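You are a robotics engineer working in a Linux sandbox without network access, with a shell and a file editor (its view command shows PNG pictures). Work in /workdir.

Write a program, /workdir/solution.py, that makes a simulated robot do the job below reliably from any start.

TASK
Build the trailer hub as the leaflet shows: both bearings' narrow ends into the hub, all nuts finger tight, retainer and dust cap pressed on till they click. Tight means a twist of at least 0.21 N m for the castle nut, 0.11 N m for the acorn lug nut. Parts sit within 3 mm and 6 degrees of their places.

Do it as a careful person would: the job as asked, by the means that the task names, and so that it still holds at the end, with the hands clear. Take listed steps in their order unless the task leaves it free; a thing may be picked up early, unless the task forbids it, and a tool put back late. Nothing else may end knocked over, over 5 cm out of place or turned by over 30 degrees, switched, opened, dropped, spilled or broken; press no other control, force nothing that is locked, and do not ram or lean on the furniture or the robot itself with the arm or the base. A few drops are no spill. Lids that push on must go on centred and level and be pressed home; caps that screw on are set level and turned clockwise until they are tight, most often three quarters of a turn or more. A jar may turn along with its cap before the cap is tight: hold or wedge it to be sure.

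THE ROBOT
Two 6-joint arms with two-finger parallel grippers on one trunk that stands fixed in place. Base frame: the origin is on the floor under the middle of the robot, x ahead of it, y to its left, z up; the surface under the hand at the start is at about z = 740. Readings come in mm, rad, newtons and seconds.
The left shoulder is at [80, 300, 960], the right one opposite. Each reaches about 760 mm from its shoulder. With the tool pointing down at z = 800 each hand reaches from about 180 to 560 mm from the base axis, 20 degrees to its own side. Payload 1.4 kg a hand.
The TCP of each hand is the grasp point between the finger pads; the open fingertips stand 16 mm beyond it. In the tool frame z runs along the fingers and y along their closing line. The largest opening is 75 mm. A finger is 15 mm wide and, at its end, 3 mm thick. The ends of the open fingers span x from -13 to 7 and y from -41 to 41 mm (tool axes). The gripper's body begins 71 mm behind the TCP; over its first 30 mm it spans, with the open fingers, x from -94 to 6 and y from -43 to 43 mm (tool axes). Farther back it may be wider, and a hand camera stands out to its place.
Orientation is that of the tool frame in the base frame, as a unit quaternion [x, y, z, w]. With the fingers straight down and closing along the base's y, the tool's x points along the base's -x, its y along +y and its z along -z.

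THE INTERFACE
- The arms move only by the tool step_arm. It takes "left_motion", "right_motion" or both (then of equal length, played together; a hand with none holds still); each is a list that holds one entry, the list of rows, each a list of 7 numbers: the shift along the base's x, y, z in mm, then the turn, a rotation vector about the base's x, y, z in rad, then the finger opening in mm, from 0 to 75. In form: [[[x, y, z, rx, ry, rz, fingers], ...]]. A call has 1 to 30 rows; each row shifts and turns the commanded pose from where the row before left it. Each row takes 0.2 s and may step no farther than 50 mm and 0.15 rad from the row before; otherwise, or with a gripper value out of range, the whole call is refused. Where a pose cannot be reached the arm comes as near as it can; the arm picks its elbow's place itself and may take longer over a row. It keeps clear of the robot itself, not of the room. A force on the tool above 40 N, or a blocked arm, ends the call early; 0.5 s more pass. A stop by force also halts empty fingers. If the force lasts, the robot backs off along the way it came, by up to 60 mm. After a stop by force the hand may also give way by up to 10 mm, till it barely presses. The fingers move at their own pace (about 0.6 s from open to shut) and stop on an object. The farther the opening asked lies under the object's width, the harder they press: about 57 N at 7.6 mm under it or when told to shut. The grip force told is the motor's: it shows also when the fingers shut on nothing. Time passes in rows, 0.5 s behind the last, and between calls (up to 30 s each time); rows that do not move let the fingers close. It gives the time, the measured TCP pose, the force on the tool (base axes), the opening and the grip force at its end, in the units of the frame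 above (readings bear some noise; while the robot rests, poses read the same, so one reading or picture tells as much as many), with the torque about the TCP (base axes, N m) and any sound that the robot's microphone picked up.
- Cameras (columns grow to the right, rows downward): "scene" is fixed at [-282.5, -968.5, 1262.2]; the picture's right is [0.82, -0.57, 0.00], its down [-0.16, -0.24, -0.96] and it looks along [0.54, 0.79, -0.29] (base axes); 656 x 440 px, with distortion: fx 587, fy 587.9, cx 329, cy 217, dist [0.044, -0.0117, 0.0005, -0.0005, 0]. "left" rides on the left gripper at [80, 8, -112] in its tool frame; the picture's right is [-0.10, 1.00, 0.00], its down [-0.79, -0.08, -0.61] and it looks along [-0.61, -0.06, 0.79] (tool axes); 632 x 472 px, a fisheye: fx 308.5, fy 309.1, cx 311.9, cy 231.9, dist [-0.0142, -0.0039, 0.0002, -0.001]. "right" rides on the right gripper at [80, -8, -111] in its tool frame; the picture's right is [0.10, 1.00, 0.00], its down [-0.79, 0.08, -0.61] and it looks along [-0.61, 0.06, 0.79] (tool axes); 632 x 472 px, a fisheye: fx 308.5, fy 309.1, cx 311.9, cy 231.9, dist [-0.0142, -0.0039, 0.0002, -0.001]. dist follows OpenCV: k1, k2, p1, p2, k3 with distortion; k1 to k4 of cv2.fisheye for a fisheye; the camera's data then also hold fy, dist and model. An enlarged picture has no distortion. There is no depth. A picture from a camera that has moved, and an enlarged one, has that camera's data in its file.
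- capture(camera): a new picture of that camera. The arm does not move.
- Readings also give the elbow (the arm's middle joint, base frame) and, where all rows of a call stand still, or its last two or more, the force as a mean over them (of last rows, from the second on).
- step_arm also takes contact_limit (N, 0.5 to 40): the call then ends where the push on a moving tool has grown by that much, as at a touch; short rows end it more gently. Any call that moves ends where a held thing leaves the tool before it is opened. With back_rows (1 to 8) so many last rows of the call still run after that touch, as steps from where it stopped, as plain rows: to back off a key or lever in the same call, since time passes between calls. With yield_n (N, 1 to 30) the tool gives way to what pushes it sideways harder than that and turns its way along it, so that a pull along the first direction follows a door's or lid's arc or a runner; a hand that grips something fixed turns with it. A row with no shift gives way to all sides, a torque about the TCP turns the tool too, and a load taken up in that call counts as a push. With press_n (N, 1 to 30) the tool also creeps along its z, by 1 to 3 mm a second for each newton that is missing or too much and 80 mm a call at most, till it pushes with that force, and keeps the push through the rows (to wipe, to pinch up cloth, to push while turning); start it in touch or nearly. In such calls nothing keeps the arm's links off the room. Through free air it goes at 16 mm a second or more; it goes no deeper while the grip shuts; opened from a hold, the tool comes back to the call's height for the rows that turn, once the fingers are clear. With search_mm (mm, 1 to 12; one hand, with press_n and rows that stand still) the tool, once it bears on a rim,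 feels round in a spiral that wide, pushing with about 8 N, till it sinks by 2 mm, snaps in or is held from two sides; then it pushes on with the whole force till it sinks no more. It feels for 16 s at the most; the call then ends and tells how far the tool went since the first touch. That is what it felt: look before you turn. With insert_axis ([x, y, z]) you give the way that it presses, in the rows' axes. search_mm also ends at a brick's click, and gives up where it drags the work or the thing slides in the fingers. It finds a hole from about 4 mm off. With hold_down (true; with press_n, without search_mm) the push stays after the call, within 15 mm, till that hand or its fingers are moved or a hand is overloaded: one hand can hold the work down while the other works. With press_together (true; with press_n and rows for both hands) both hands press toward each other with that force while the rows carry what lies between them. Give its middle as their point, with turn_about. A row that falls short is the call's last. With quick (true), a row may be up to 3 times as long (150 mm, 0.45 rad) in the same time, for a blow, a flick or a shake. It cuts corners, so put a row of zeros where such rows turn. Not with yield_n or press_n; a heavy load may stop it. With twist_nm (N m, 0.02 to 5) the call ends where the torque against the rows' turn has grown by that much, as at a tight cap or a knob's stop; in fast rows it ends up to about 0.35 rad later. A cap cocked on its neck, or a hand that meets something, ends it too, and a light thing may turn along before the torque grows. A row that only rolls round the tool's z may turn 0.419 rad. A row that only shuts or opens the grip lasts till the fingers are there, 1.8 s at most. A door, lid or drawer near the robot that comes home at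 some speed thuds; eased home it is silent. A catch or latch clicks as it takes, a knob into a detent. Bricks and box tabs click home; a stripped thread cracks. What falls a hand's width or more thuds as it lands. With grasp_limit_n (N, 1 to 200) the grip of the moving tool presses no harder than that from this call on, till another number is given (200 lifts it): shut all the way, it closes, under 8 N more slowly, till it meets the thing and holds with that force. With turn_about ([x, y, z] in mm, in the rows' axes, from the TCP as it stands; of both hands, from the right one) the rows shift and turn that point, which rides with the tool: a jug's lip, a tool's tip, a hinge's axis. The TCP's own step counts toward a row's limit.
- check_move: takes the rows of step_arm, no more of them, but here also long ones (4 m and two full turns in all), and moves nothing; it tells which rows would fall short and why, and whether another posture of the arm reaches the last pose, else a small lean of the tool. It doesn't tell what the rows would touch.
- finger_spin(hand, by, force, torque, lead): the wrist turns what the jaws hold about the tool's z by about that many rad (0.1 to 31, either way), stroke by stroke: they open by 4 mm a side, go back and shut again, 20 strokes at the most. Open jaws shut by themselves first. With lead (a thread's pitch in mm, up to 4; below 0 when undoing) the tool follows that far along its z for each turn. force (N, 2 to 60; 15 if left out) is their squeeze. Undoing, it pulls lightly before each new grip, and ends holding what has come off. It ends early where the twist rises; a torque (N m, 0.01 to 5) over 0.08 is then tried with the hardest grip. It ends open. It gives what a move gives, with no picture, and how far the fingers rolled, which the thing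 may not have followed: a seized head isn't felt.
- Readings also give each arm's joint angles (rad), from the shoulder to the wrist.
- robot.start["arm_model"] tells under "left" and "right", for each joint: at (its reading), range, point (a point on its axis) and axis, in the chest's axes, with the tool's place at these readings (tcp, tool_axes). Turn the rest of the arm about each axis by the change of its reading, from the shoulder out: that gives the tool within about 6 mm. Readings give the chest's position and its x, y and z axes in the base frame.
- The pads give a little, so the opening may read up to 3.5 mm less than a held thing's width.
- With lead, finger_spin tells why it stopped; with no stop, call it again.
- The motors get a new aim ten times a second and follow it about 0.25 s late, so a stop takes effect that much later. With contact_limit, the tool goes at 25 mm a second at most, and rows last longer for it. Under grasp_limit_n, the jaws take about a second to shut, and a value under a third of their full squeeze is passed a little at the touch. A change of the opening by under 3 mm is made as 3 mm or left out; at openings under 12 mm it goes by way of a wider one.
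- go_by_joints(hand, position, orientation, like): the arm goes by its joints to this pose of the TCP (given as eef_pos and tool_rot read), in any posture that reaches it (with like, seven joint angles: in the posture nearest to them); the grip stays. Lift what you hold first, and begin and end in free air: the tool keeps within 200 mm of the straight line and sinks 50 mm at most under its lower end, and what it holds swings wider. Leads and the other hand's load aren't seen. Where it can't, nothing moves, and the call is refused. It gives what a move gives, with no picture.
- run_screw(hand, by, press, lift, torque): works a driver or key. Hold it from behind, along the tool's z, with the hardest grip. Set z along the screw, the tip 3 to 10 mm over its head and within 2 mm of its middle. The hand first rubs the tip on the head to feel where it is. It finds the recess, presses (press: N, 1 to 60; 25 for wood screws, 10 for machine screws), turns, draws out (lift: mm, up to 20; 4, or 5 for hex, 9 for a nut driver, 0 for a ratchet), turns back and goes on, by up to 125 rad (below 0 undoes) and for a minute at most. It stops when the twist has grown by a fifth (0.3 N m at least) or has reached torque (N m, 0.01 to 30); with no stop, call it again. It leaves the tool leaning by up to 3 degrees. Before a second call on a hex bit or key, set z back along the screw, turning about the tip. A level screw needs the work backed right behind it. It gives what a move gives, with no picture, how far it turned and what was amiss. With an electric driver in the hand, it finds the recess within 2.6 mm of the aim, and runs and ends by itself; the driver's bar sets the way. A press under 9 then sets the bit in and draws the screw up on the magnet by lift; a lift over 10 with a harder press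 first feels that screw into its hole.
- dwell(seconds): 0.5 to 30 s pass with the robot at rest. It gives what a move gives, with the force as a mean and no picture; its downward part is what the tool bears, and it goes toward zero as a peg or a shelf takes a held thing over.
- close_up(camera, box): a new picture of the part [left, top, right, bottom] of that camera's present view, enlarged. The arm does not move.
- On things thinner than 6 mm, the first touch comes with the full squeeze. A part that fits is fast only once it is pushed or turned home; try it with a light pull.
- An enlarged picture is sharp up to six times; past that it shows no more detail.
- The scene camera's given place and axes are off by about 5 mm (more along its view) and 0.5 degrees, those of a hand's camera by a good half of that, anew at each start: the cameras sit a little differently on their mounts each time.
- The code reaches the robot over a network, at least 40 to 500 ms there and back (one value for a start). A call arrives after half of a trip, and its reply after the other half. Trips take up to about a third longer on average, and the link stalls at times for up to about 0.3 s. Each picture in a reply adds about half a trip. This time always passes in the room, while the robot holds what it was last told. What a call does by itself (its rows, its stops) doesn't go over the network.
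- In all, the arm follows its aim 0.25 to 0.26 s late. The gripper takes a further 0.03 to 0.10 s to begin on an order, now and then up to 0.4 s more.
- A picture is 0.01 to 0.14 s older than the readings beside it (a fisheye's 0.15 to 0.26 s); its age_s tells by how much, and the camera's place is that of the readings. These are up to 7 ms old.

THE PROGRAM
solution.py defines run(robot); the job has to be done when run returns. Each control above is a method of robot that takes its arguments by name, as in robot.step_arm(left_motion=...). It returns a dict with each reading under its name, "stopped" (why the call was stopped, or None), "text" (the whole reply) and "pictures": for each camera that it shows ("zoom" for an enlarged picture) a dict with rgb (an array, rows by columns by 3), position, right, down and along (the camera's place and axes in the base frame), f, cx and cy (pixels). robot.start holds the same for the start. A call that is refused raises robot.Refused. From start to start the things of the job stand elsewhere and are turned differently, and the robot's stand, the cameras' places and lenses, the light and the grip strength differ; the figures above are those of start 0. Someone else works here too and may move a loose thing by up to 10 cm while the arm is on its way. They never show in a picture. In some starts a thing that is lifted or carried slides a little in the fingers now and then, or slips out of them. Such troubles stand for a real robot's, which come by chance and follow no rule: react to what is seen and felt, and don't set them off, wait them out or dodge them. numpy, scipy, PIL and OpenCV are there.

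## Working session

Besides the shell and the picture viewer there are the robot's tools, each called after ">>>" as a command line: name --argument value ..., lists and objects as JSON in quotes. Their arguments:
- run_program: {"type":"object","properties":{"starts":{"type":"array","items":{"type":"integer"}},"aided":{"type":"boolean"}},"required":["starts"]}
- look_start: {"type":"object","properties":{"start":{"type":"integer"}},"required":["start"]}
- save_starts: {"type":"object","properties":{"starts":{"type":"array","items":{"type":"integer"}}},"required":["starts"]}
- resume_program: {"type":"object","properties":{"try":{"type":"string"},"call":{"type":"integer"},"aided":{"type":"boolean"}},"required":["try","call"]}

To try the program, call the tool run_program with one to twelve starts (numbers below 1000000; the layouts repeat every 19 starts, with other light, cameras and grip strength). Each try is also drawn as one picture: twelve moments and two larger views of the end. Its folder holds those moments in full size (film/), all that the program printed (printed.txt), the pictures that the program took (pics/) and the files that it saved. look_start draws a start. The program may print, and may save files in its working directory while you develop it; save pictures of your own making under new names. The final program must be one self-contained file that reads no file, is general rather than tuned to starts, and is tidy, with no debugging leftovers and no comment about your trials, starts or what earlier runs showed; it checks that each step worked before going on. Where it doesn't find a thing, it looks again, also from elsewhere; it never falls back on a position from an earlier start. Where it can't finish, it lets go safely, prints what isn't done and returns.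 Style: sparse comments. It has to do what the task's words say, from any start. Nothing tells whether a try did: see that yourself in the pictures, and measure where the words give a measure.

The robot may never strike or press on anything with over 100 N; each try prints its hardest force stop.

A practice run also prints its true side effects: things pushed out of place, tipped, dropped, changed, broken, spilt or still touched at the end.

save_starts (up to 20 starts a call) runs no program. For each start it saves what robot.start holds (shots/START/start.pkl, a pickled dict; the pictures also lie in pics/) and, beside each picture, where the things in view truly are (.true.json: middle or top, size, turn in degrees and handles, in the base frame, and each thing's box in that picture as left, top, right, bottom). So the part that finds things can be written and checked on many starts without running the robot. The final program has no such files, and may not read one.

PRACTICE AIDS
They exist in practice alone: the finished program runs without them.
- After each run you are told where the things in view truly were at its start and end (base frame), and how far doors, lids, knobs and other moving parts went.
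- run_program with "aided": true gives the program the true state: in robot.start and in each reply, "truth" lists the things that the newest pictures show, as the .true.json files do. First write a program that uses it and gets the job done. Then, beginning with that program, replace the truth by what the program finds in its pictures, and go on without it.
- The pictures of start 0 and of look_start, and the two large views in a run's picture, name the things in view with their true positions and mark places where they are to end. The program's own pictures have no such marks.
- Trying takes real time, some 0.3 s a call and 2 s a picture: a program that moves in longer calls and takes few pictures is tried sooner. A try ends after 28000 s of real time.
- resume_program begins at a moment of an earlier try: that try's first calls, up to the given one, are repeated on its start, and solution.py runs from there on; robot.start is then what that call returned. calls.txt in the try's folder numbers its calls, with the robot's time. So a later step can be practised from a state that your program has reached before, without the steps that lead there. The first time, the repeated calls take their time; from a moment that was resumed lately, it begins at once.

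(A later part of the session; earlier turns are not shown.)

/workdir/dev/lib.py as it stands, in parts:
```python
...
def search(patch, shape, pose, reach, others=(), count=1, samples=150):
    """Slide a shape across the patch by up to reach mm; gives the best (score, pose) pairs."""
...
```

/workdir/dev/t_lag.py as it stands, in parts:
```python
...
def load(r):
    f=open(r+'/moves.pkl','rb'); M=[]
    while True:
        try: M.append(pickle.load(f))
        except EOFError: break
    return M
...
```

```bash
cd /workdir; awk '$1>=196 && $1<=700' runs/049_start49/log.txt | grep -v -E "settle|SAVED|  stand|travel|fix |  see " | cut -c1-150 | sed -e 's/  */ /g' -e 's/toolx.*//' -e 's/hub \[\].*//' -e 's/cmp .* true/   true/' | head -120
```

```text
 196.6 found dust cap [265.13 418.13 758. ] tilt 0.00 280.23
 196.6 STEP 0 grease seal
 196.6 restage grease seal [ 608.17 -237.61 744.8 ] [(2.2, 'right')] rests [1.45 1.48 1.52 1.52 1.53 1.55]
 218.9 gripping, miss [ 2.13 -0.93 0.4 ]
 222.1 lifted grease seal w 34.40 1.90
 222.1 feel grease seal [ 3.28 1.36 -4.1 ] [-0.58 -0.08 0.27] 0.74 w 34.40
 235.9 put grease seal [360.26 -26.91 755.07] [-0. -0.01 1. ]
 259.1 gripping, miss [-0.03 -0.33 3.03]
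 262.3 lifted grease seal w 34.40 2.10
 262.3 feel grease seal [ 1.3 0.41 -1.74] [ 0.42 -1.19 0.11] 0.78 w 34.40
 266.1 feel grease seal [ 0.14 -0.04 -0.12] [0.04 0.26 0.01] 0.79 w 34.40
 266.1 align [-6.51 -1.29 9.83] 0.09
 266.1    true [444.0, 148.0, 903.0] tilt 1 hub [([465.0, 352.0, 777.0], 40.0)] 
 271.0 feel grease seal [-0.02 0.01 0.04] [0.01 0.03 0. ] 0.75 w 34.40
 271.0 align [-1.26 0.45 0.19] 0.67
 271.0    true [449.0, 150.0, 894.0] tilt 1 hub [([465.0, 352.0, 777.0], 40.0)] 
 272.8 sink [ -2.68 -0.43 136.34] [-0.1 0.6 0.4]
 274.2 sink [ -2.64 0.08 118.44] [-1.4 0. 0.6]
 275.6 sink [ -1.28 0.2 102.49] [-1.1 0.5 1.1]
 277.0 sink [-1.79 -0.41 86.56] [ 0.5 -0.2 0.4]
 278.4 sink [-1.73 -0.42 73.54] [-0.3 -0.7 0.4]
 279.2 TROUBLE grease seal 0 caught on the spindle ['fit', 'bring_on']
 282.7 ! ['stopped in row 10 (left hand): the held thing left the tool; the commanded pose is now the measured one']
 282.7 feel grease seal [3.39 4.5 3.33] [ 3.84 -10.76 1. ] 0.32 w 34.00
 285.5 feel grease seal [ 4.67 -2.48 -2.23] [ 0.53 34.89 3.31] 0.39 w 34.00
 285.5 align [-5.71 5.22 10.53] 35.08
 285.5    true [446.0, 148.0, 807.0] tilt 19 hub [([465.0, 352.0, 777.0], 40.0)] 
 290.2 TROUBLE grease seal 1 cannot make out the grease seal ['fit', 'bring_on', 'align', 'feel']
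 300.9 inspect grease seal height 59.23 seat 57.40 [-2.47 -1.44 61.89] tilt 11.20 0.60
 300.9 inspect grease seal height 58.79 seat 57.40 [-2.08 -1.19 61.14] tilt 11.11 0.58
 300.9 TROUBLE grease seal 2 the grease seal sits askew ['fit', 'judge']
 316.9 gripping, miss [-2.13 0.57 -1.63]
 320.9 ! ['stopped in row 10 (left hand): the held thing left the tool; the commanded pose is now the measured one']
 320.9 TROUBLE grease seal 3 stopped in row 10 (left hand): the held thing left the tool; the commanded pose is now the measured one ['fit', 'fetch', 
 323.6 feel grease seal [-1.06 1.11 2.68] [2.26 9.31 0.95] 0.66 w 33.80
 340.0 put grease seal [379.59 476.03 745.2 ] [ 0.01 -0.01 1. ]
 352.9 gripping, miss [-1.93 0.22 1.3 ]
 356.1 lifted grease seal w 34.30 2.20
 356.1 feel grease seal [ 2.8 0.13 -1.81] [ 0.15 -1.05 0.06] 0.80 w 34.30
 365.2 feel grease seal [ 0.14 -0.02 -0.02] [-0.06 0.62 -0.02] 0.81 w 34.30
 365.2 align [-6.85 1.76 6.49] 0.51
 365.2    true [444.0, 151.0, 900.0] tilt 0 hub [([465.0, 350.0, 777.0], 39.0)] 
 369.8 feel grease seal [-0.09 -0.01 0.01] [ 0.01 -0.59 -0.01] 0.83 w 34.30
 369.8 align [-2.62 -1.44 -1.18] 0.22
 369.8    true [448.0, 148.0, 892.0] tilt 0 hub [([465.0, 350.0, 777.0], 39.0)] 
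 373.5 feel grease seal [-0.08 -0.01 0.15] [0.04 0. 0.02] 0.82 w 34.40
 373.5 align [-1.11 1.92 -0.8 ] 0.52
 373.5    true [449.0, 152.0, 893.0] tilt 1 hub [([465.0, 350.0, 777.0], 39.0)] 
 375.2 sink [ -0.67 -0.92 135.81] [-0.2 0.4 0. ]
 376.7 sink [ -0.52 0.92 120.7 ] [-0.5 -0.4 0.8]
 378.1 sink [ -0.82 0.32 105.47] [-0.5 0.7 0.4]
 379.5 sink [-1.02 0.55 89.6 ] [ 0.8 -0.4 -0.1]
 380.9 sink [-0.8 -0.53 72.85] [-0.3 -0.6 1. ]
 381.7 feel grease seal [-0.86 -0.1 1.18] [ 0.1 -0.66 0.04] 0.50 w 48.40
 381.7 align [-4.38 4.33 1.73] 0.31
 381.7    true [447.0, 154.0, 815.0] tilt 1 hub [([465.0, 350.0, 777.0], 39.0)] 
 386.4 feel grease seal [ 0.06 -0.01 -0.01] [-0.22 0.39 -0.1 ] 0.55 w 48.40
 386.4 align [-0.89 2.17 0.21] 0.62
 386.4    true [450.0, 152.0, 814.0] tilt 1 hub [([465.0, 350.0, 777.0], 39.0)] 
 389.8 feel grease seal [-0.1 -0.01 0.25] [0.17 0.13 0.09] 0.54 w 48.40
 389.8 align [-2.17 1.75 -1.83] 0.15
 389.8    true [449.0, 151.0, 812.0] tilt 0 hub [([465.0, 350.0, 777.0], 39.0)] 
 393.6 feel grease seal [-0.13 -0.1 -0.3 ] [ 0.71 -1.64 0.32] 0.54 w 48.40
 393.6 align [-1.3 0.93 -0.4 ] 1.81
 393.6    true [450.0, 150.0, 813.0] tilt 1 hub [([465.0, 350.0, 777.0], 39.0)] 
 397.0 feel grease seal [-0.13 0.38 0.24] [-2.78 -0.51 -1.49] 0.52 w 48.40
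 397.0 align [-0.69 3.87 0.17] 3.19
 397.0    true [450.0, 154.0, 814.0] tilt 1 hub [([465.0, 350.0, 777.0], 39.0)] 
 402.4 sink [ 0.73 -2.42 57.99] [-0.2 0.2 2.4]
 403.2 feel grease seal [-0.16 -0.83 -0.49] [ 5.17 -2.29 2.87] 0.49 w 48.40
 403.2 entered [-1.08 -0.41 59.14] height 59.34 tilt 6.64
 403.2    true [450.0, 150.0, 802.0] tilt 2 hub [([465.0, 350.0, 777.0], 39.0)] 
 405.0 sink [ 0.02 -2.2 58.06] [ 0.6 -0.6 3. ]
 410.1 inspect grease seal height 58.26 seat 57.40 [ 0.24 0.1 58.27] tilt 2.74 0.91
 410.1 STEP 1 inner bearing
 410.1 restage inner bearing [ 294.6 -252.16 752.36] [(1.2, 'left'), (0.8, 'right')] rests [0.23 0.25 0.31 0.36 0.4 0.42]
 432.4 gripping, miss [-4.51 0.65 -2.71]
 435.9 ! ['stopped in row 6 (right hand): the held thing left the tool; the commanded pose is now the measured one']
 435.9 TROUBLE inner bearing 0 stopped in row 6 (right hand): the held thing left the tool; the commanded pose is now the measured one ['fit', 'fetch'
 442.9 found inner bearing [ 297.44 -242.29 753.2 ] tilt 16.89 209.36
 465.7 gripping, miss [-0.47 3.91 0.75]
 466.9 ! ['stopped in row 3 (left hand): the held thing left the tool; the commanded pose is now the measured one']
 466.9 TROUBLE inner bearing 1 stopped in row 3 (left hand): the held thing left the tool; the commanded pose is now the measured one ['fit', 'fetch',
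 472.7 TROUBLE inner bearing 2 cannot find the inner bearing ['fit', 'fetch', 'take', 'see']
 488.7 found inner bearing [ 350.27 -322.55 747.3 ] tilt 0.00 142.96
 488.7 restage inner bearing [ 350.27 -322.55 747.3 ] [(0.9, 'right')] rests [0.5 0.75 0.79 0.8 0.82 0.91]
 503.4 gripping, miss [ 3.56 -1.86 0.81]
 506.6 lifted inner bearing w 40.60 51.70
 506.6 feel inner bearing [ 0.26 -0.67 0.87] [0.21 1.07 0.03] 0.69 w 40.60
 520.1 put inner bearing [413.43 -19.07 757.63] [ 0.01 -0.01 1. ]
 542.2 gripping, miss [1.69 1.43 0.36]
 545.4 lifted inner bearing w 41.50 51.60
 545.4 feel inner bearing [-2.07 -1.38 0.36] [ 0.74 -0.46 -0.19] 0.82 w 41.50
 549.0 feel inner bearing [-0.01 -0.02 0.1 ] [-0.1 0.02 0.03] 0.78 w 41.50
 549.0 align [-4.66 -1.17 7.46] 0.79
 549.0    true [445.0, 149.0, 905.0] tilt 0 hub [([465.0, 350.0, 777.0], 39.0)] 
 553.6 feel inner bearing [-0. -0.01 -0.01] [-0.04 -0.05 0.01] 0.75 w 41.50
 553.6 align [-1.19 1.23 -0.93] 0.24
 553.6    true [449.0, 151.0, 897.0] tilt 0 hub [([465.0, 350.0, 777.0], 39.0)] 
 555.3 sink [ -1.66 0.2 133.51] [ 0.3 0.3 -0.4]
 556.2 feel inner bearing [ 0.06 -0.06 -0.05] [ 0.12 0.08 -0.03] 0.71 w 41.50
 556.2 align [-3.14 1.65 -0.38] 0.49
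 556.2    true [447.0, 151.0, 879.0] tilt 0 hub [([465.0, 350.0, 777.0], 39.0)] 
 560.8 feel inner bearing [0.05 0.02 0.03] [-0.08 0.12 0.02] 0.68 w 41.50
 560.8 align [-0.74 1.01 -1.18] 0.84
 560.8    true [449.0, 151.0, 878.0] tilt 0 hub [([465.0, 350.0, 777.0], 39.0)] 
 564.1 feel inner bearing [-0.03 -0. 0.02] [ 0.01 -0.08 -0. ] 0.70 w 41.50
 564.1 align [-1.08 1.03 -0.88] 0.81
 564.1    true [449.0, 151.0, 878.0] tilt 0 hub [([465.0, 350.0, 777.0], 39.0)] 
 567.5 feel inner bearing [-0.05 0.02 0.01] [-0.01 -0.08 0. ] 0.68 w 41.50
 567.5 align [-0.5 0.38 -0.58] 0.51
 567.5    true [450.0, 150.0, 879.0] tilt 0 hub [([465.0, 350.0, 777.0], 39.0)] 
 570.6 sink [ 0.26 -0.23 118.49] [ 0.3 -0.7 -0.1]
 571.4 feel inner bearing [-0.01 0.01 0.02] [ 0.04 -0.18 -0.01] 0.59 w 41.50
 571.4 entered [ 0.14 0.04 119.23] height 119.39 tilt 1.16
 571.4    true [450.0, 150.0, 865.0] tilt 1 hub [([465.0, 350.0, 777.0], 39.0)] 
 573.1 sink [ 1.54 -0.44 104.77] [0.5 0.5 0.2]
 574.5 sink [ 1.34 -0.31 90.69] [ 0.4 -0.2 0.5]
 575.9 sink [ 1.62 -0.41 77.74] [ 0.6 -0.5 0.4]
 580.5 inspect inner bearing height 69.60 seat 67.80 [-2.55 0.81 71.22] tilt 5.30 0.51
```

```bash
cd /workdir; awk '($1>=695 && $1<=790)||($1>=1234 && $1<=1450)' runs/049_start40/log.txt | grep -v -E "settle|SAVED|  stand|travel|fix |  see |regrip|truth" | cut -c1-150 | sed -e 's/  */ /g' -e 's/toolx.*//' -e 's/ hub \[(.*//' -e 's/cmp .* true/   true/' | grep -v " hub \[" | head -110
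```

```text
 695.0 inspect washer height 132.12 seat 132.20 [ -0.71 0.57 132.81] tilt 1.21 0.74
 695.0 STEP 5 castle nut
 711.4 gripping, miss [0.67 1.15 0.44]
 714.9 lifted castle nut w 27.60 52.60
 714.9 feel castle nut [ 0.97 -0.77 0.83] [-0.5 -0.72 0.12] 0.77 w 27.60
 720.5 feel castle nut [-0.08 -0.07 0.37] [ 0.01 0.03 -0. ] 0.70 w 27.60
 720.5 align [-1.18 -1.86 6.69] 0.78
 720.5    true [398.0, 248.0, 907.0] tilt 1
 725.8 feel castle nut [ 0.26 -0.03 -0.4 ] [ 0.19 0.19 -0.05] 0.68 w 27.60
 725.8 align [-1.21 -0.34 -0.31] 0.85
 725.8    true [398.0, 250.0, 900.0] tilt 1
 728.6 feel castle nut [ 0.04 -0.02 -0.07] [-0.01 0.04 0. ] 0.68 w 27.60
 728.6 align [-0.27 -0.49 0. ] 0.61
 728.6    true [399.0, 250.0, 900.0] tilt 1
 732.3 sink [ -0.98 -0.14 146.14] [-3.2 1. 5.2]
 737.3 wriggled [ 9.18 -8.71 139.74] [-1.1 -0.3 0. ]
 738.2 TROUBLE castle nut 0 cannot make out the castle nut ['fit', 'bring_on', 'enter', 'feel']
 740.6 ! ['stopped in row 1 (left hand): the held thing left the tool; the commanded pose is now the measured one']
 740.6 inspect castle nut height 140.67 seat 135 [ 0.36 -0.52 140.23] tilt 0.60 0.61
 740.6 inspect castle nut height 140.66 seat 135 [ 0.44 -0.52 140.19] tilt 0.53 0.67
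 740.6 wrench 10 43.60 70.00 190.00
 755.2 stroke 129.10 False w 28.30 drift [-5.27 -1.14 -0.93] [0.03, 0.0, 0.04]
 769.1 stroke 180.52 False w 28.30 drift [ 0.06 -5.36 -1.49] [0.07, 0.24, 0.03]
 781.9 stroke 179.98 False w 28.30 drift [-1.34 -5.4 -0.65] [-0.01, 0.2, 0.05]
1234.3 inspect castle nut height 134.60 seat 135 [ 0.06 0.41 134.52] tilt 0.09 0.60
1234.3 STEP 6 retainer
1234.3 restage retainer [567.7 -93.37 747.3 ] [(1.0, 'left'), (0.7, 'right')] rests [0.2 0.26 0.32 0.37 0.4 0.42]
1258.7 gripping, miss [ 1.07 -0.52 -1.75]
1262.4 lifted retainer w 37.40 53.30
1262.4 feel retainer [-0.2 0.6 0.78] [-0.53 -0.72 0.24] 0.86 w 37.40
1278.6 put retainer [265.6 -74.9 757.68] [ 0. -0.02 1. ]
1304.1 gripping, miss [-0.24 2.49 -0. ]
1307.6 lifted retainer w 37.80 53.20
1307.6 feel retainer [-1.92 -2.53 -0.49] [ 0.84 -1.55 -0.22] 0.84 w 37.80
1313.2 feel retainer [-0.32 -0.05 0.58] [-0.14 -0.15 0.03] 0.80 w 37.80
1313.2 align [ 0.51 -0.51 11.32] 0.38
1313.2    true [399.0, 250.0, 913.0] tilt 1
1316.4 feel retainer [-0.25 -0.02 0.38] [-0.06 -0.11 0.01] 0.78 w 37.80
1316.4 align [-0.13 0.46 -0.64] 0.20
1316.4    true [398.0, 251.0, 902.0] tilt 1
1320.1 sink [ 0.01 -0.04 144.75] [-1.8 1.4 3. ]
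1321.1 feel retainer [ 0.8 -0.02 -1.02] [ 0.27 0.74 -0.05] 0.70 w 37.80
1321.1 entered [ -1.26 1.36 146.17] height 145.11 tilt 2.01
1321.1    true [397.0, 251.0, 893.0] tilt 2
1323.2 sink [ -0.94 0.83 145.7 ] [-1.4 -0.1 4. ]
1328.1 wriggled [ 0.41 -0.75 139.71] [ 2.9 -0.3 0.8]
1332.4 inspect retainer height 139.81 seat 138.30 [ 0.23 -0.06 139.59] tilt 0.66 0.77
1344.9 push 10 [ -0.13 -1.43 155.23] [ 1.9 -0.2 10.3] []
1346.5 ! ['heard: snap']
1346.5 push 18 [ -0.1 -1.87 153.74] [ 1.3 0.2 20.9] ['heard: snap']
1349.2 inspect retainer height 138.90 seat 138.30 [ -0.27 0.19 139.03] tilt 1.42 0.67
1349.2 STEP 7 dust cap
1364.7 gripping, miss [ 0.67 -0.52 0.78]
1368.6 lifted dust cap w 47.60 25.80
1368.6 feel dust cap [-0.01 1.16 0.23] [-0.85 0.51 0.22] 0.70 w 47.60
1374.2 feel dust cap [0.13 0.05 0.06] [-0.27 0.13 0.07] 0.65 w 47.90
1374.2 align [-0.92 -1.09 11.37] 0.47
1374.2    true [399.0, 249.0, 922.0] tilt 0
1379.8 feel dust cap [-0.03 -0.04 -0.04] [ 0.1 -0.1 -0.02] 0.64 w 47.90
1379.8 align [ 0.25 -1.44 0.04] 0.38
1379.8    true [400.0, 249.0, 911.0] tilt 0
1381.9 sink [ -0.46 0.04 137.87] [ 0.6 -0.9 1. ]
1382.8 feel dust cap [ 0.18 -0. -0.09] [ 0. 0.16 -0. ] 0.67 w 47.90
1382.8 align [-2.08 -0.86 3.29] 0.27
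1382.8    true [398.0, 249.0, 895.0] tilt 0
1388.2 feel dust cap [ 0.04 -0.09 -0.03] [ 0.14 0.04 -0.04] 0.66 w 47.90
1388.2 align [-0.65 0.03 -0.51] 0.43
1388.2    true [400.0, 250.0, 891.0] tilt 0
1391.9 sink [ -0.74 -0.24 131.4 ] [-3. 2.2 4.5]
1396.8 ! ['heard: snap']
1396.8 wriggled [ 0.26 -0.13 127.39] [-2.6 -0.7 0.5]
1397.8 feel dust cap [-0.68 -0.58 -0.33] [ 0.98 -1.27 -0.24] 0.65 w 47.90
1397.8 entered [ 0.42 -0.49 128.46] height 128.87 tilt 0.09
1397.8    true [400.0, 250.0, 885.0] tilt 0
1401.7 inspect dust cap height 128.99 seat 128.50 [ 0.23 -0.29 128.73] tilt 0.16 0.77
1414.9 push 10 [ 0.32 -0.52 165.54] [ 1.5 -1.3 12.9] []
1416.5 push 18 [ 0.18 -0.43 164.49] [-0.1 0.3 19.4] []
1418.0 push 25 [ -0.63 -0.28 162.87] [ 0.9 -0.7 27. ] []
1419.6 push 31 [ -1.82 0.52 158.97] [ 3.8 -0.8 30.6] []
1421.2 push 36 [ -1.92 0.58 158.32] [ 1.2 -0.9 37.3] []
1424.1 inspect dust cap height 128.86 seat 128.50 [ 0.19 -0.2 128.64] tilt 0.27 0.87
1424.1 TROUBLE dust cap 0 the dust cap is not home ['fit']
1424.1 inspect dust cap height 128.84 seat 128.50 [ 0.18 -0.12 128.69] tilt 0.25 0.86
1438.2 push 10 [ -1.03 -1.42 164.83] [ 3.5 0.2 14.4] []
1439.7 push 18 [ -1.35 -1.2 163.99] [ 3.2 -0.6 21.3] []
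1441.2 push 25 [ -2.17 -0.64 162.67] [ 0.8 0.7 26.6] []
1442.8 push 31 [ -3.16 0.04 158.72] [ 1.9 0.7 31.3] []
1444.3 push 36 [ -3.26 0.11 158.08] [ 1.9 0.6 37.1] []
1447.2 inspect dust cap height 128.84 seat 128.50 [ 0.2 -0.17 128.63] tilt 0.27 0.86
1447.2 TROUBLE dust cap 1 the dust cap is not home ['fit']
1447.2 Traceback (most recent call last):
```

```bash
cd /workdir; grep -h -B4 "fell short" runs/049_start{27,32}/log.txt | grep -v truth | cut -c1-330 | head -24; grep -h -B9 "cannot get a grip" runs/049_start{27,32,43}/log.txt | grep -E "regrip|TROUBLE| see" | sed -e 's/  */ /g' -e 's/array//' | cut -c1-90 | head -64
```

```text
2638.8    ! ['stopped in row 4 (left hand): the torque grew by the amount asked; the commanded pose is now the measured one']
2638.8   stroke -1.73 True w 18.20 drift [-2.36  2.05  0.24] [-0.03, 0.15, -0.07]
2641.2    ! ['left hand out of reach, approached as far as the arm can: row 9 (row 9: joint 6 at its end (1 is at the shoulder); short by 13.0 mm and 0.419 rad)']
2641.2 TROUBLE lug nut 3 the arm fell short ['fit', 'screw', 'regrip', 'follow', 'send']
--
2688.1    ! ['stopped in row 4 (left hand): the torque grew by the amount asked; the commanded pose is now the measured one']
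2688.1   stroke -1.30 True w 19.00 drift [-4.6   2.22  0.15] [0.01, 0.09, -0.11]
2690.7    ! ['left hand out of reach, approached as far as the arm can: row 9 (row 9: joint 6 at its end (1 is at the shoulder); short by 13.0 mm and 0.436 rad)']
2690.7 TROUBLE lug nut 4 the arm fell short ['fit', 'screw', 'regrip', 'follow', 'send']
--
  File "/workdir/dev/snap/1798468329/lib.py", line 591, in follow
    self.send([self.balanced(self.q)] * wait + aims + aims[-1:] * rest, **options)
    ~~~~~~~~~^^^^^^^^^^^^^^^^^^^^^^^^^^^^^^^^^^^^^^^^^^^^^^^^^^^^^^^^^^^^^^^^^^^^^
  File "/workdir/dev/snap/1798468329/lib.py", line 571, in send
    raise Trouble(self.reply["stopped"] or "the arm fell short")
lib.Trouble: the arm fell short
--
 975.2    ! ['stopped in row 3 (left hand): the torque grew by the amount asked; the commanded pose is now the measured one']
 975.2   stroke -0.52 True w 28.40 drift [-2.37  0.64  1.87] [0.05, 0.11, -0.17]
 977.9    ! ['left hand out of reach, approached as far as the arm can: row 10 (row 10: joint 6 at its end (1 is at the shoulder); short by 12.0 mm and 0.419 rad)']
 977.9 TROUBLE castle nut 0 the arm fell short ['fit', 'screw', 'regrip', 'follow', 'send']
--
1353.2    ! ['stopped in row 3 (left hand): the torque grew by the amount asked; the commanded pose is now the measured one']
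1353.2   stroke 0.47 True w 28.60 drift [-2.22 -0.01  0.8 ] [0.06, 0.16, -0.29]
1346.8 see lug nut (([-1.74, -3.85, 1.76]), 1.8) 0.71
1346.8 regrip [-4.24 4.82 0.64] 12.58
1349.5 see lug nut (([ 1.35, 4.19, -1.06]), 0.8) 0.63
1349.5 regrip [3.94 2.6 0.64] -12.41
1352.3 see lug nut (([-0.37, -0.36, -1.26]), 1.4) 0.76
1352.3 regrip [ 0.17 4.46 -1.04] -4.86
1353.9 see lug nut (([ 1.46, -1.99, 2.46]), 2.2) 0.72
1353.9 regrip [-1.4 -1.94 5.69] 0.70
1353.9 TROUBLE lug nut 1 cannot get a grip on the lug nut ['fit', 'screw', 'regrip']
1722.4 see lug nut (([-0.16, -0.48, 0.31]), 1.4) 0.72
1722.4 regrip [-3.83 4.09 -2.12] -1.05
1723.9 see lug nut (([ 0.33, -0.73, 0.1 ]), 1.8) 0.72
1723.9 regrip [-0.52 3.64 -1.89] -1.50
1725.5 see lug nut (([ 0.19, 1.11, -0.14]), 1.7) 0.72
1725.5 regrip [ 0.27 3.48 -2.16] -1.22
1727.1 see lug nut (([0.08, 1. , 0.09]), 1.6) 0.73
1727.1 regrip [ 0.2 3.45 -2.08] -1.35
1727.1 TROUBLE lug nut 0 cannot get a grip on the lug nut ['fit', 'screw', 'regrip']
2060.9 see lug nut (([-0.89, -0.46, 0.09]), 0.8) 0.70
2060.9 regrip [-0.38 2.52 -0.71] 11.83
2063.8 see lug nut (([1.79, 2.15, 0.37]), 0.3) 0.74
2063.8 regrip [5.03 1.31 1.78] -1.63
2065.4 see lug nut (([-0.62, -0.03, -0.31]), 0.4) 0.72
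2065.4 regrip [-0.75 4.88 -2.72] -1.37
2067.1 see lug nut (([-0.29, 0.1 , -0.07]), 0.6) 0.72
2067.1 regrip [ 1.17 3.4 -1.04] -1.14
2067.1 TROUBLE lug nut 1 cannot get a grip on the lug nut ['fit', 'screw', 'regrip']
2197.8 see lug nut (([-0.12, 0.26, -0.51]), 0.3) 0.78
2197.8 regrip [ 2.86 -0.94 1.07] -23.72
2199.9 see lug nut (([ 0.04, 2.08, -0.1 ]), 0.6) 0.73
2199.9 regrip [6.54 0.36 2.93] -3.77
2201.5 see lug nut (([-0.2 , 0.09, 0.36]), 0.5) 0.75
2201.5 regrip [ 5.51 -0.57 3.76] -3.40
2203.1 see lug nut (([ 0.05, -0.16, 0.06]), 0.5) 0.77
2203.1 regrip [ 5.38 -0.81 3.82] -3.32
2203.1 TROUBLE lug nut 2 cannot get a grip on the lug nut ['fit', 'screw', 'regrip']
1929.3 see lug nut (([-0.81, 1.16, -0.61]), 1.8) 0.79
1929.3 regrip [ 1.02 4.07 -0.43] 1.91
1931.0 see lug nut (([1.15, 0.92, 0.84]), 1.0) 0.74
1931.0 regrip [1.34 5.4 0.36] -1.53
1932.8 see lug nut (([0.42, 0.37, 0.47]), 0.9) 0.77
1932.8 regrip [1.05 3.88 0.44] -1.43
1934.5 see lug nut (([-0.07, 1.04, -0.42]), 1.5) 0.77
1934.5 regrip [2.63 4.75 0.79] 2.39
1934.5 TROUBLE lug nut 0 cannot get a grip on the lug nut ['fit', 'screw', 'regrip']
1956.0 see lug nut (([-0.58, 1.14, -0.2 ]), 2.0) 0.80
1956.0 regrip [ 0.6 3.73 -0.57] 1.72
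1957.8 see lug nut (([1.43, 1.52, 0.46]), 1.1) 0.71
1957.8 regrip [ 1.97 4.39 -0.6 ] -1.99
1959.5 see lug nut (([ 0.28, -0.17, 0.51]), 0.9) 0.78
1959.5 regrip [0.51 3.45 0.31] -0.65
1961.2 see lug nut (([-0.44, -0.39, 0.22]), 0.8) 0.80
1961.2 regrip [0.11 3.52 0.53] 0.24
1961.2 TROUBLE lug nut 1 cannot get a grip on the lug nut ['fit', 'screw', 'regrip']
1217.3 see castle nut (([ 0.3 , -3.13, 0.48]), 0.5) 0.71
1217.3 regrip [ 2.67 -3.23 -0.26] 21.39
1220.3 see castle nut (([-0.37, 2.06, -0.31]), 1.2) 0.68
1220.3 regrip [ 7.66 -0.79 0.96] -3.67
1222.6 see castle nut (([0.68, 1.4 , 0.15]), 1.4) 0.69
1222.6 regrip [6.53 0.57 0.78] -3.32
1224.9 see castle nut (([-0.24, 0.09, -0.35]), 1.2) 0.70
1224.9 regrip [5.3 0.15 0.9 ] -3.54
1224.9 TROUBLE castle nut 0 cannot get a grip on the castle nut ['fit', 'screw', 'regrip']
1270.7 see castle nut (([-0.27, 0.34, 0.95]), 0.6) 0.67
```

```bash
cd /workdir; cat dev/dry.py; python3 - <<'E'
import pickle,numpy as np
T=pickle.load(open('dev/truth.pkl','rb'))
print(type(T), list(T)[:3] if isinstance(T,dict) else len(T))
for k in (6,9,17):
    print(k,[(t['name'][-7:],[int(c) for c in t['centre']],int(t['yaw']),int(t['tilt'])) for t in T[k] if 'lug' in t['name'] or 'stand' in t['name'] or 'leaf' in t['name'] or 'hub' in t['name']])
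E
```

```text
import sys,os,time,pickle,types,traceback; sys.path.insert(0,'/workdir/dev')
import lib,devtools,aid,fake
from lib import *
os.makedirs('/tmp/dry',exist_ok=True); os.chdir('/tmp/dry')
TRUTH=pickle.load(open('/workdir/dev/truth.pkl','rb')); hub.weight=0
def send(h,aims,**o):
    B=h.B; qs=[]
    for a in aims:
        f=friction(h.side,h.read); h.read=np.clip(h.read,a+SAG-f,a+SAG+f); qs.append(h.q)
    h.aim=np.array(aims[-1]); B.t+=.2*len(aims)+.7; h.reply=dict(h.reply)
    h.reply[h.name+'_gripper_width']=h.opening if h.opening not in (0,34) else (h.held or B.nut or B.aimed).kind.width
    skip=[t for t in B.things if np.linalg.norm(t.pose@(t.kind.pinch*Z)-h.pose@PINCH)<(14 if t.kind is not hub else 30)]
    if len(qs)>2 and h.opening>0:
        r=B.room(h,np.array(qs),h.width if h.held else h.opening,skip,laden=False).min()
        if r<-3.6: B.bumps.append((round(float(r)),B.step,[f.name for f in traceback.extract_stack()][-5:-2]))
Hand.send=send; Hand.anchor=lambda h:None; Hand.call=lambda h,*a,**k:None
Hand.look=lambda h,*s: (setattr(h.B,'pics',h.B.pics+1),types.SimpleNamespace(pose=h.eye))[1]
Hand.push=lambda h,f,p: h.heard.append('snap')
class Dry(Job):
    nut=aimed=None; step=None
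    def survey(s,first=()): raise Trouble('survey asked')
    def calibrate(s,h): pass
    def see(s,hand,thing,reach,picture=None,others=()): s.pics+=1; s.aimed=thing; return thing.pose
    def feel(s,*a): pass
    def grasped(s,h,k): return True
    def sight(s,hand,step,picture): return s.base(step)
    def inspect(s,step,least=0): return Pose(s.base(step)@(step.seat*Z),s.started.pose.R)
    def touch_down(s,hand,point,most,step=4):
        if hand.held: hand.line(hand.pose.shifted(-8*Z))
    def restage(s,t,w): super().restage(t,w); s.notes.append('re:'+t.kind.name[:3])
    def bring_on(s,step): s.notes.append('%s%+d'%(step.kind.name[:3].upper(),lean_of(s.left.hold))); super().bring_on(step)
    def stroke(s,hand,arc,sq,tw,pace=.135):
        r=super().stroke(hand,arc,sq,tw,pace); s.turned+=r[0]; return r[0],s.turned>4
    def screw(s,step,nut):
        s.nut,s.turned=nut,0; w=s.wrench(step); s.notes.append('w%d/%d'%(w.gape-step.kind.width+.1,w.span/DEGREE+.1)); super().screw(step,nut); s.nut=None
    def fit(s,step): s.step=step.kind.name; s.turned=0; super().fit(step)
    def recover(s,step,t):
        s.notes.append('!!'+str(t))
        if s.setbacks>2: raise KeyError
        super().recover(step,t)
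def make(n,seed=0):
    B=Dry(fake.Fake(n)); B.random=np.random.default_rng(seed); B.t=B.pics=0; B.notes=[]; B.bumps=[]; devtools.D.clock=lambda:B.t
    for h in B.hands: h.B=B
    B.stand=Thing(stand,Pose([*aid.STANDS[n],TABLE])); B.mat=GRID[...,0]>235; B.unknown=[solid([860,200,0],0,1000,(100,240))]; rnd=np.random.default_rng(seed)
    for t in TRUTH[n]:
        k=aid.kind_of(t); c=np.array(t['centre'],float)
        if 'board' in t['name']: B.board=Thing(board,Pose([*c[:2],TABLE],about(2,t['yaw']*DEGREE)))
        elif 'leaflet' in t['name']:
            R=about(2,((t['yaw']+45)%90-45)*DEGREE); x,y,_=R.T@c; x-=min(t['size'][:2])/2+5
            B.unknown=[solid(R@[x+100+14*j,y,TABLE],0,40*j+40,(100-14*j,240),bearing_of(R[:,0])) for j in range(7)]
        elif k:
            tilt=t['tilt'] if k is not outer else 180-t['tilt']
            B.things.append(Thing(k,k.posed(c,about(2,(t['yaw']+(90 if k is lug else 0))*DEGREE+np.pi*seed)@about(1,tilt*DEGREE)@Z,np.pi/6 if k is lug else rnd.uniform(0,6))))
    for t in B.things:
        if .1<angle(t.pose.axis,Z)<1 and t.kind is not lug:
            ups=[a for a in np.arange(36)*10*DEGREE if B.ground(t.centre+about(2,a)@X*t.kind.radius)>TABLE]
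            if ups: t.pose=t.kind.posed(t.centre,about(2,bearing_of(-sum(about(2,a)@X for a in ups)))@about(1,angle(t.pose.axis,Z))@Z)
    for h in B.hands: h.read=inverse(h.side,Pose([380,300*h.side,1000],DOWN))
    for s in STEPS: s.clicked=False
    return B
if __name__=='__main__':
  seed=int(sys.argv[1])
  for n in map(int,sys.argv[2:]):
    os.makedirs('/tmp/dry/%d'%n,exist_ok=True); os.chdir('/tmp/dry/%d'%n); open('log.txt','w'); B=make(n,seed); t0=time.process_time()
    try: B.assemble(); B.leave(); res='OK'
    except Exception as e: res='FAIL '+repr(e); log(traceback.format_exc())
    print(n,len(B.things)+len(B.mounted),res,'t%d p%d cpu%d'%(B.t,B.pics,time.process_time()-t0),' '.join(B.notes)[:330],'BUMPS %s'%sorted(B.bumps)[:1] if B.bumps else '',flush=True)
<class 'dict'> [0, 1, 2]
6 [('se seal', [565, -181, 750], -1, 13), ('bearing', [425, -31, 757], 97, 0), ('eel hub', [516, 407, 777], -84, 0), ('bearing', [368, -85, 757], -104, 180), ('ust cap', [295, 384, 758], -32, 0), ('lug nut', [380, 323, 755], -99, 124), ('lug nut', [276, -135, 750], 104, 93), ('lug nut', [574, -44, 759], -126, 90), ('lug nut', [579, 209, 750], 30, 93), ('lug nut', [572, 103, 750], -111, 92), ('s board', [459, -31, 749], -104, 0), ('leaflet', [766, 227, 873], -95, 0)]
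9 [('se seal', [484, -97, 755], 73, 0), ('bearing', [360, 23, 747], 165, 0), ('eel hub', [570, 272, 777], -132, 0), ('bearing', [457, -170, 757], -92, 180), ('ust cap', [372, 270, 758], -11, 0), ('lug nut', [576, -55, 760], -17, 93), ('lug nut', [675, 19, 750], -161, 93), ('lug nut', [395, -133, 750], -35, 93), ('lug nut', [345, -89, 750], -159, 93), ('lug nut', [390, -209, 750], 67, 93), ('s board', [534, -97, 749], -92, 0)]
17 [('se seal', [307, -19, 745], -37, 0), ('bearing', [562, 115, 753], 150, 17), ('eel hub', [398, 406, 777], 104, 0), ('bearing', [417, -163, 757], -91, 180), ('ust cap', [360, 237, 758], -31, 0), ('lug nut', [555, -91, 760], -167, 93), ('lug nut', [569, 192, 755], 85, 128), ('lug nut', [618, 239, 750], -24, 93), ('lug nut', [348, -99, 750], -97, 93), ('lug nut', [539, -23, 760], 76, 93), ('s board', [494, -90, 749], -91, 0), ('leaflet', [818, 177, 873], -82, 0)]
```

```bash
cd /workdir/dev; python3 - <<'E'
from t_lag import *
import re
out=[]
for m in load('/workdir/runs/049_start49'):
    if 255<m['t']<342 and m['side']==1:
        g=lambda k: re.search('left_gripper_'+k+': ([-0-9.]+)',m['text']).group(1)
        out.append('%.0f:%s/%s'%(m['t'],g('width'),g('force')))
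print(' '.join(out))
import glob
last=None
for f in sorted(glob.glob('/workdir/runs/049_start49/raw/*.pkl')):
    d=pickle.load(open(f,'rb'))
    for t in d['truth'] or []:
        if 'bearing' in t['name'] and t['tilt']<100 and t['centre']!=last and d['t']<510: print(f[-7:],d['t'],t['centre'],t['tilt']); last=t['centre']
E
grep -E "^ *(27[89]|28[0-3])\." /workdir/runs/049_start49/calls.txt | head; sed -n 150,160p /workdir/runs/049_start49/calls.txt | cut -c1-200; awk '$1>=442 && $1<=467' /workdir/runs/049_start49/log.txt | cut -c1-150
```

```text
256:64.0/0.1 257:64.0/0.0 258:64.0/0.1 259:64.0/0.1 260:34.4/2.3 262:34.4/2.1 266:34.4/1.7 268:34.4/2.1 269:34.4/2.3 270:34.4/2.5 271:34.4/2.0 273:46.9/53.0 274:48.7/52.3 276:48.7/52.2 277:48.7/52.2 278:48.7/52.0 279:48.7/52.2 286:34.0/0.1 288:34.0/0.0 289:34.0/0.1 290:34.0/0.0 293:34.0/0.1 297:74.6/0.2 301:74.6/0.1 308:63.6/0.2 310:63.6/0.1 312:63.6/0.1 312:63.6/0.0 314:63.6/0.0 315:63.6/0.1 316:63.6/0.1 317:63.6/0.0 318:47.6/51.7 324:33.8/1.9 333:33.8/1.8 335:34.0/2.2 336:34.0/2.1 337:34.0/2.6 338:59.0/0.2 340:58.9/0.0
001.pkl 11.1 [300.0, -258.0, 752.0] 14
082.pkl 442.9 [303.0, -248.0, 753.0] 17
086.pkl 472.7 [356.0, -327.0, 747.0] 0
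091.pkl 506.6 [359.0, -329.0, 773.0] 2
150 290.3 s close_up
151 291.6 s dwell
152 293.2 s step_arm
153 293.3 s close_up
154 296.6 s step_arm
155 296.7 s close_up
156 300.9 s step_arm
157 301.0 s close_up
158 301.4 s close_up
159 308.2 s step_arm
160 308.3 s close_up
 442.9   fix board [-2.04 -7.78  4.61] 0.70
 442.9 found inner bearing [ 297.44 -242.29  753.2 ] tilt 16.89 209.36
 442.9   travel right [ 340.96 -453.34 1173.83] attempts 0 n 29
 448.5   travel left [ 292.15 -239.02  811.15] attempts 0 n 71
 457.4   see inner bearing (array([ 6.8 , -7.98, 11.69]), 16.3) 0.78
 458.9   see inner bearing (array([0.19, 0.37, 2.75]), 16.0) 0.81
 460.5    settle [ 1.97 -0.55  1.03 -0.92 -0.19  0.07] [-5.24 -5.74  0.   -4.89  0.    6.16]
 461.5    settle [-0.28  3.57 -1.8   0.36  0.25 -0.09] [ 0.    0.   20.68  0.    9.01  6.91]
 462.5    settle [-0.08  2.82 -2.13  0.24  0.44 -0.37] [ -5.29   3.43  14.07   0.   -11.86  -5.74]
 465.7   gripping, miss [-0.47  3.91  0.75]
 466.9    ! ['stopped in row 3 (left hand): the held thing left the tool; the commanded pose is now the measured one']
 466.9 TROUBLE inner bearing 1 stopped in row 3 (left hand): the held thing left the tool; the commanded pose is now the measured one ['fit', 'fetch',
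 466.9 SAVED trouble6 after call 272
```

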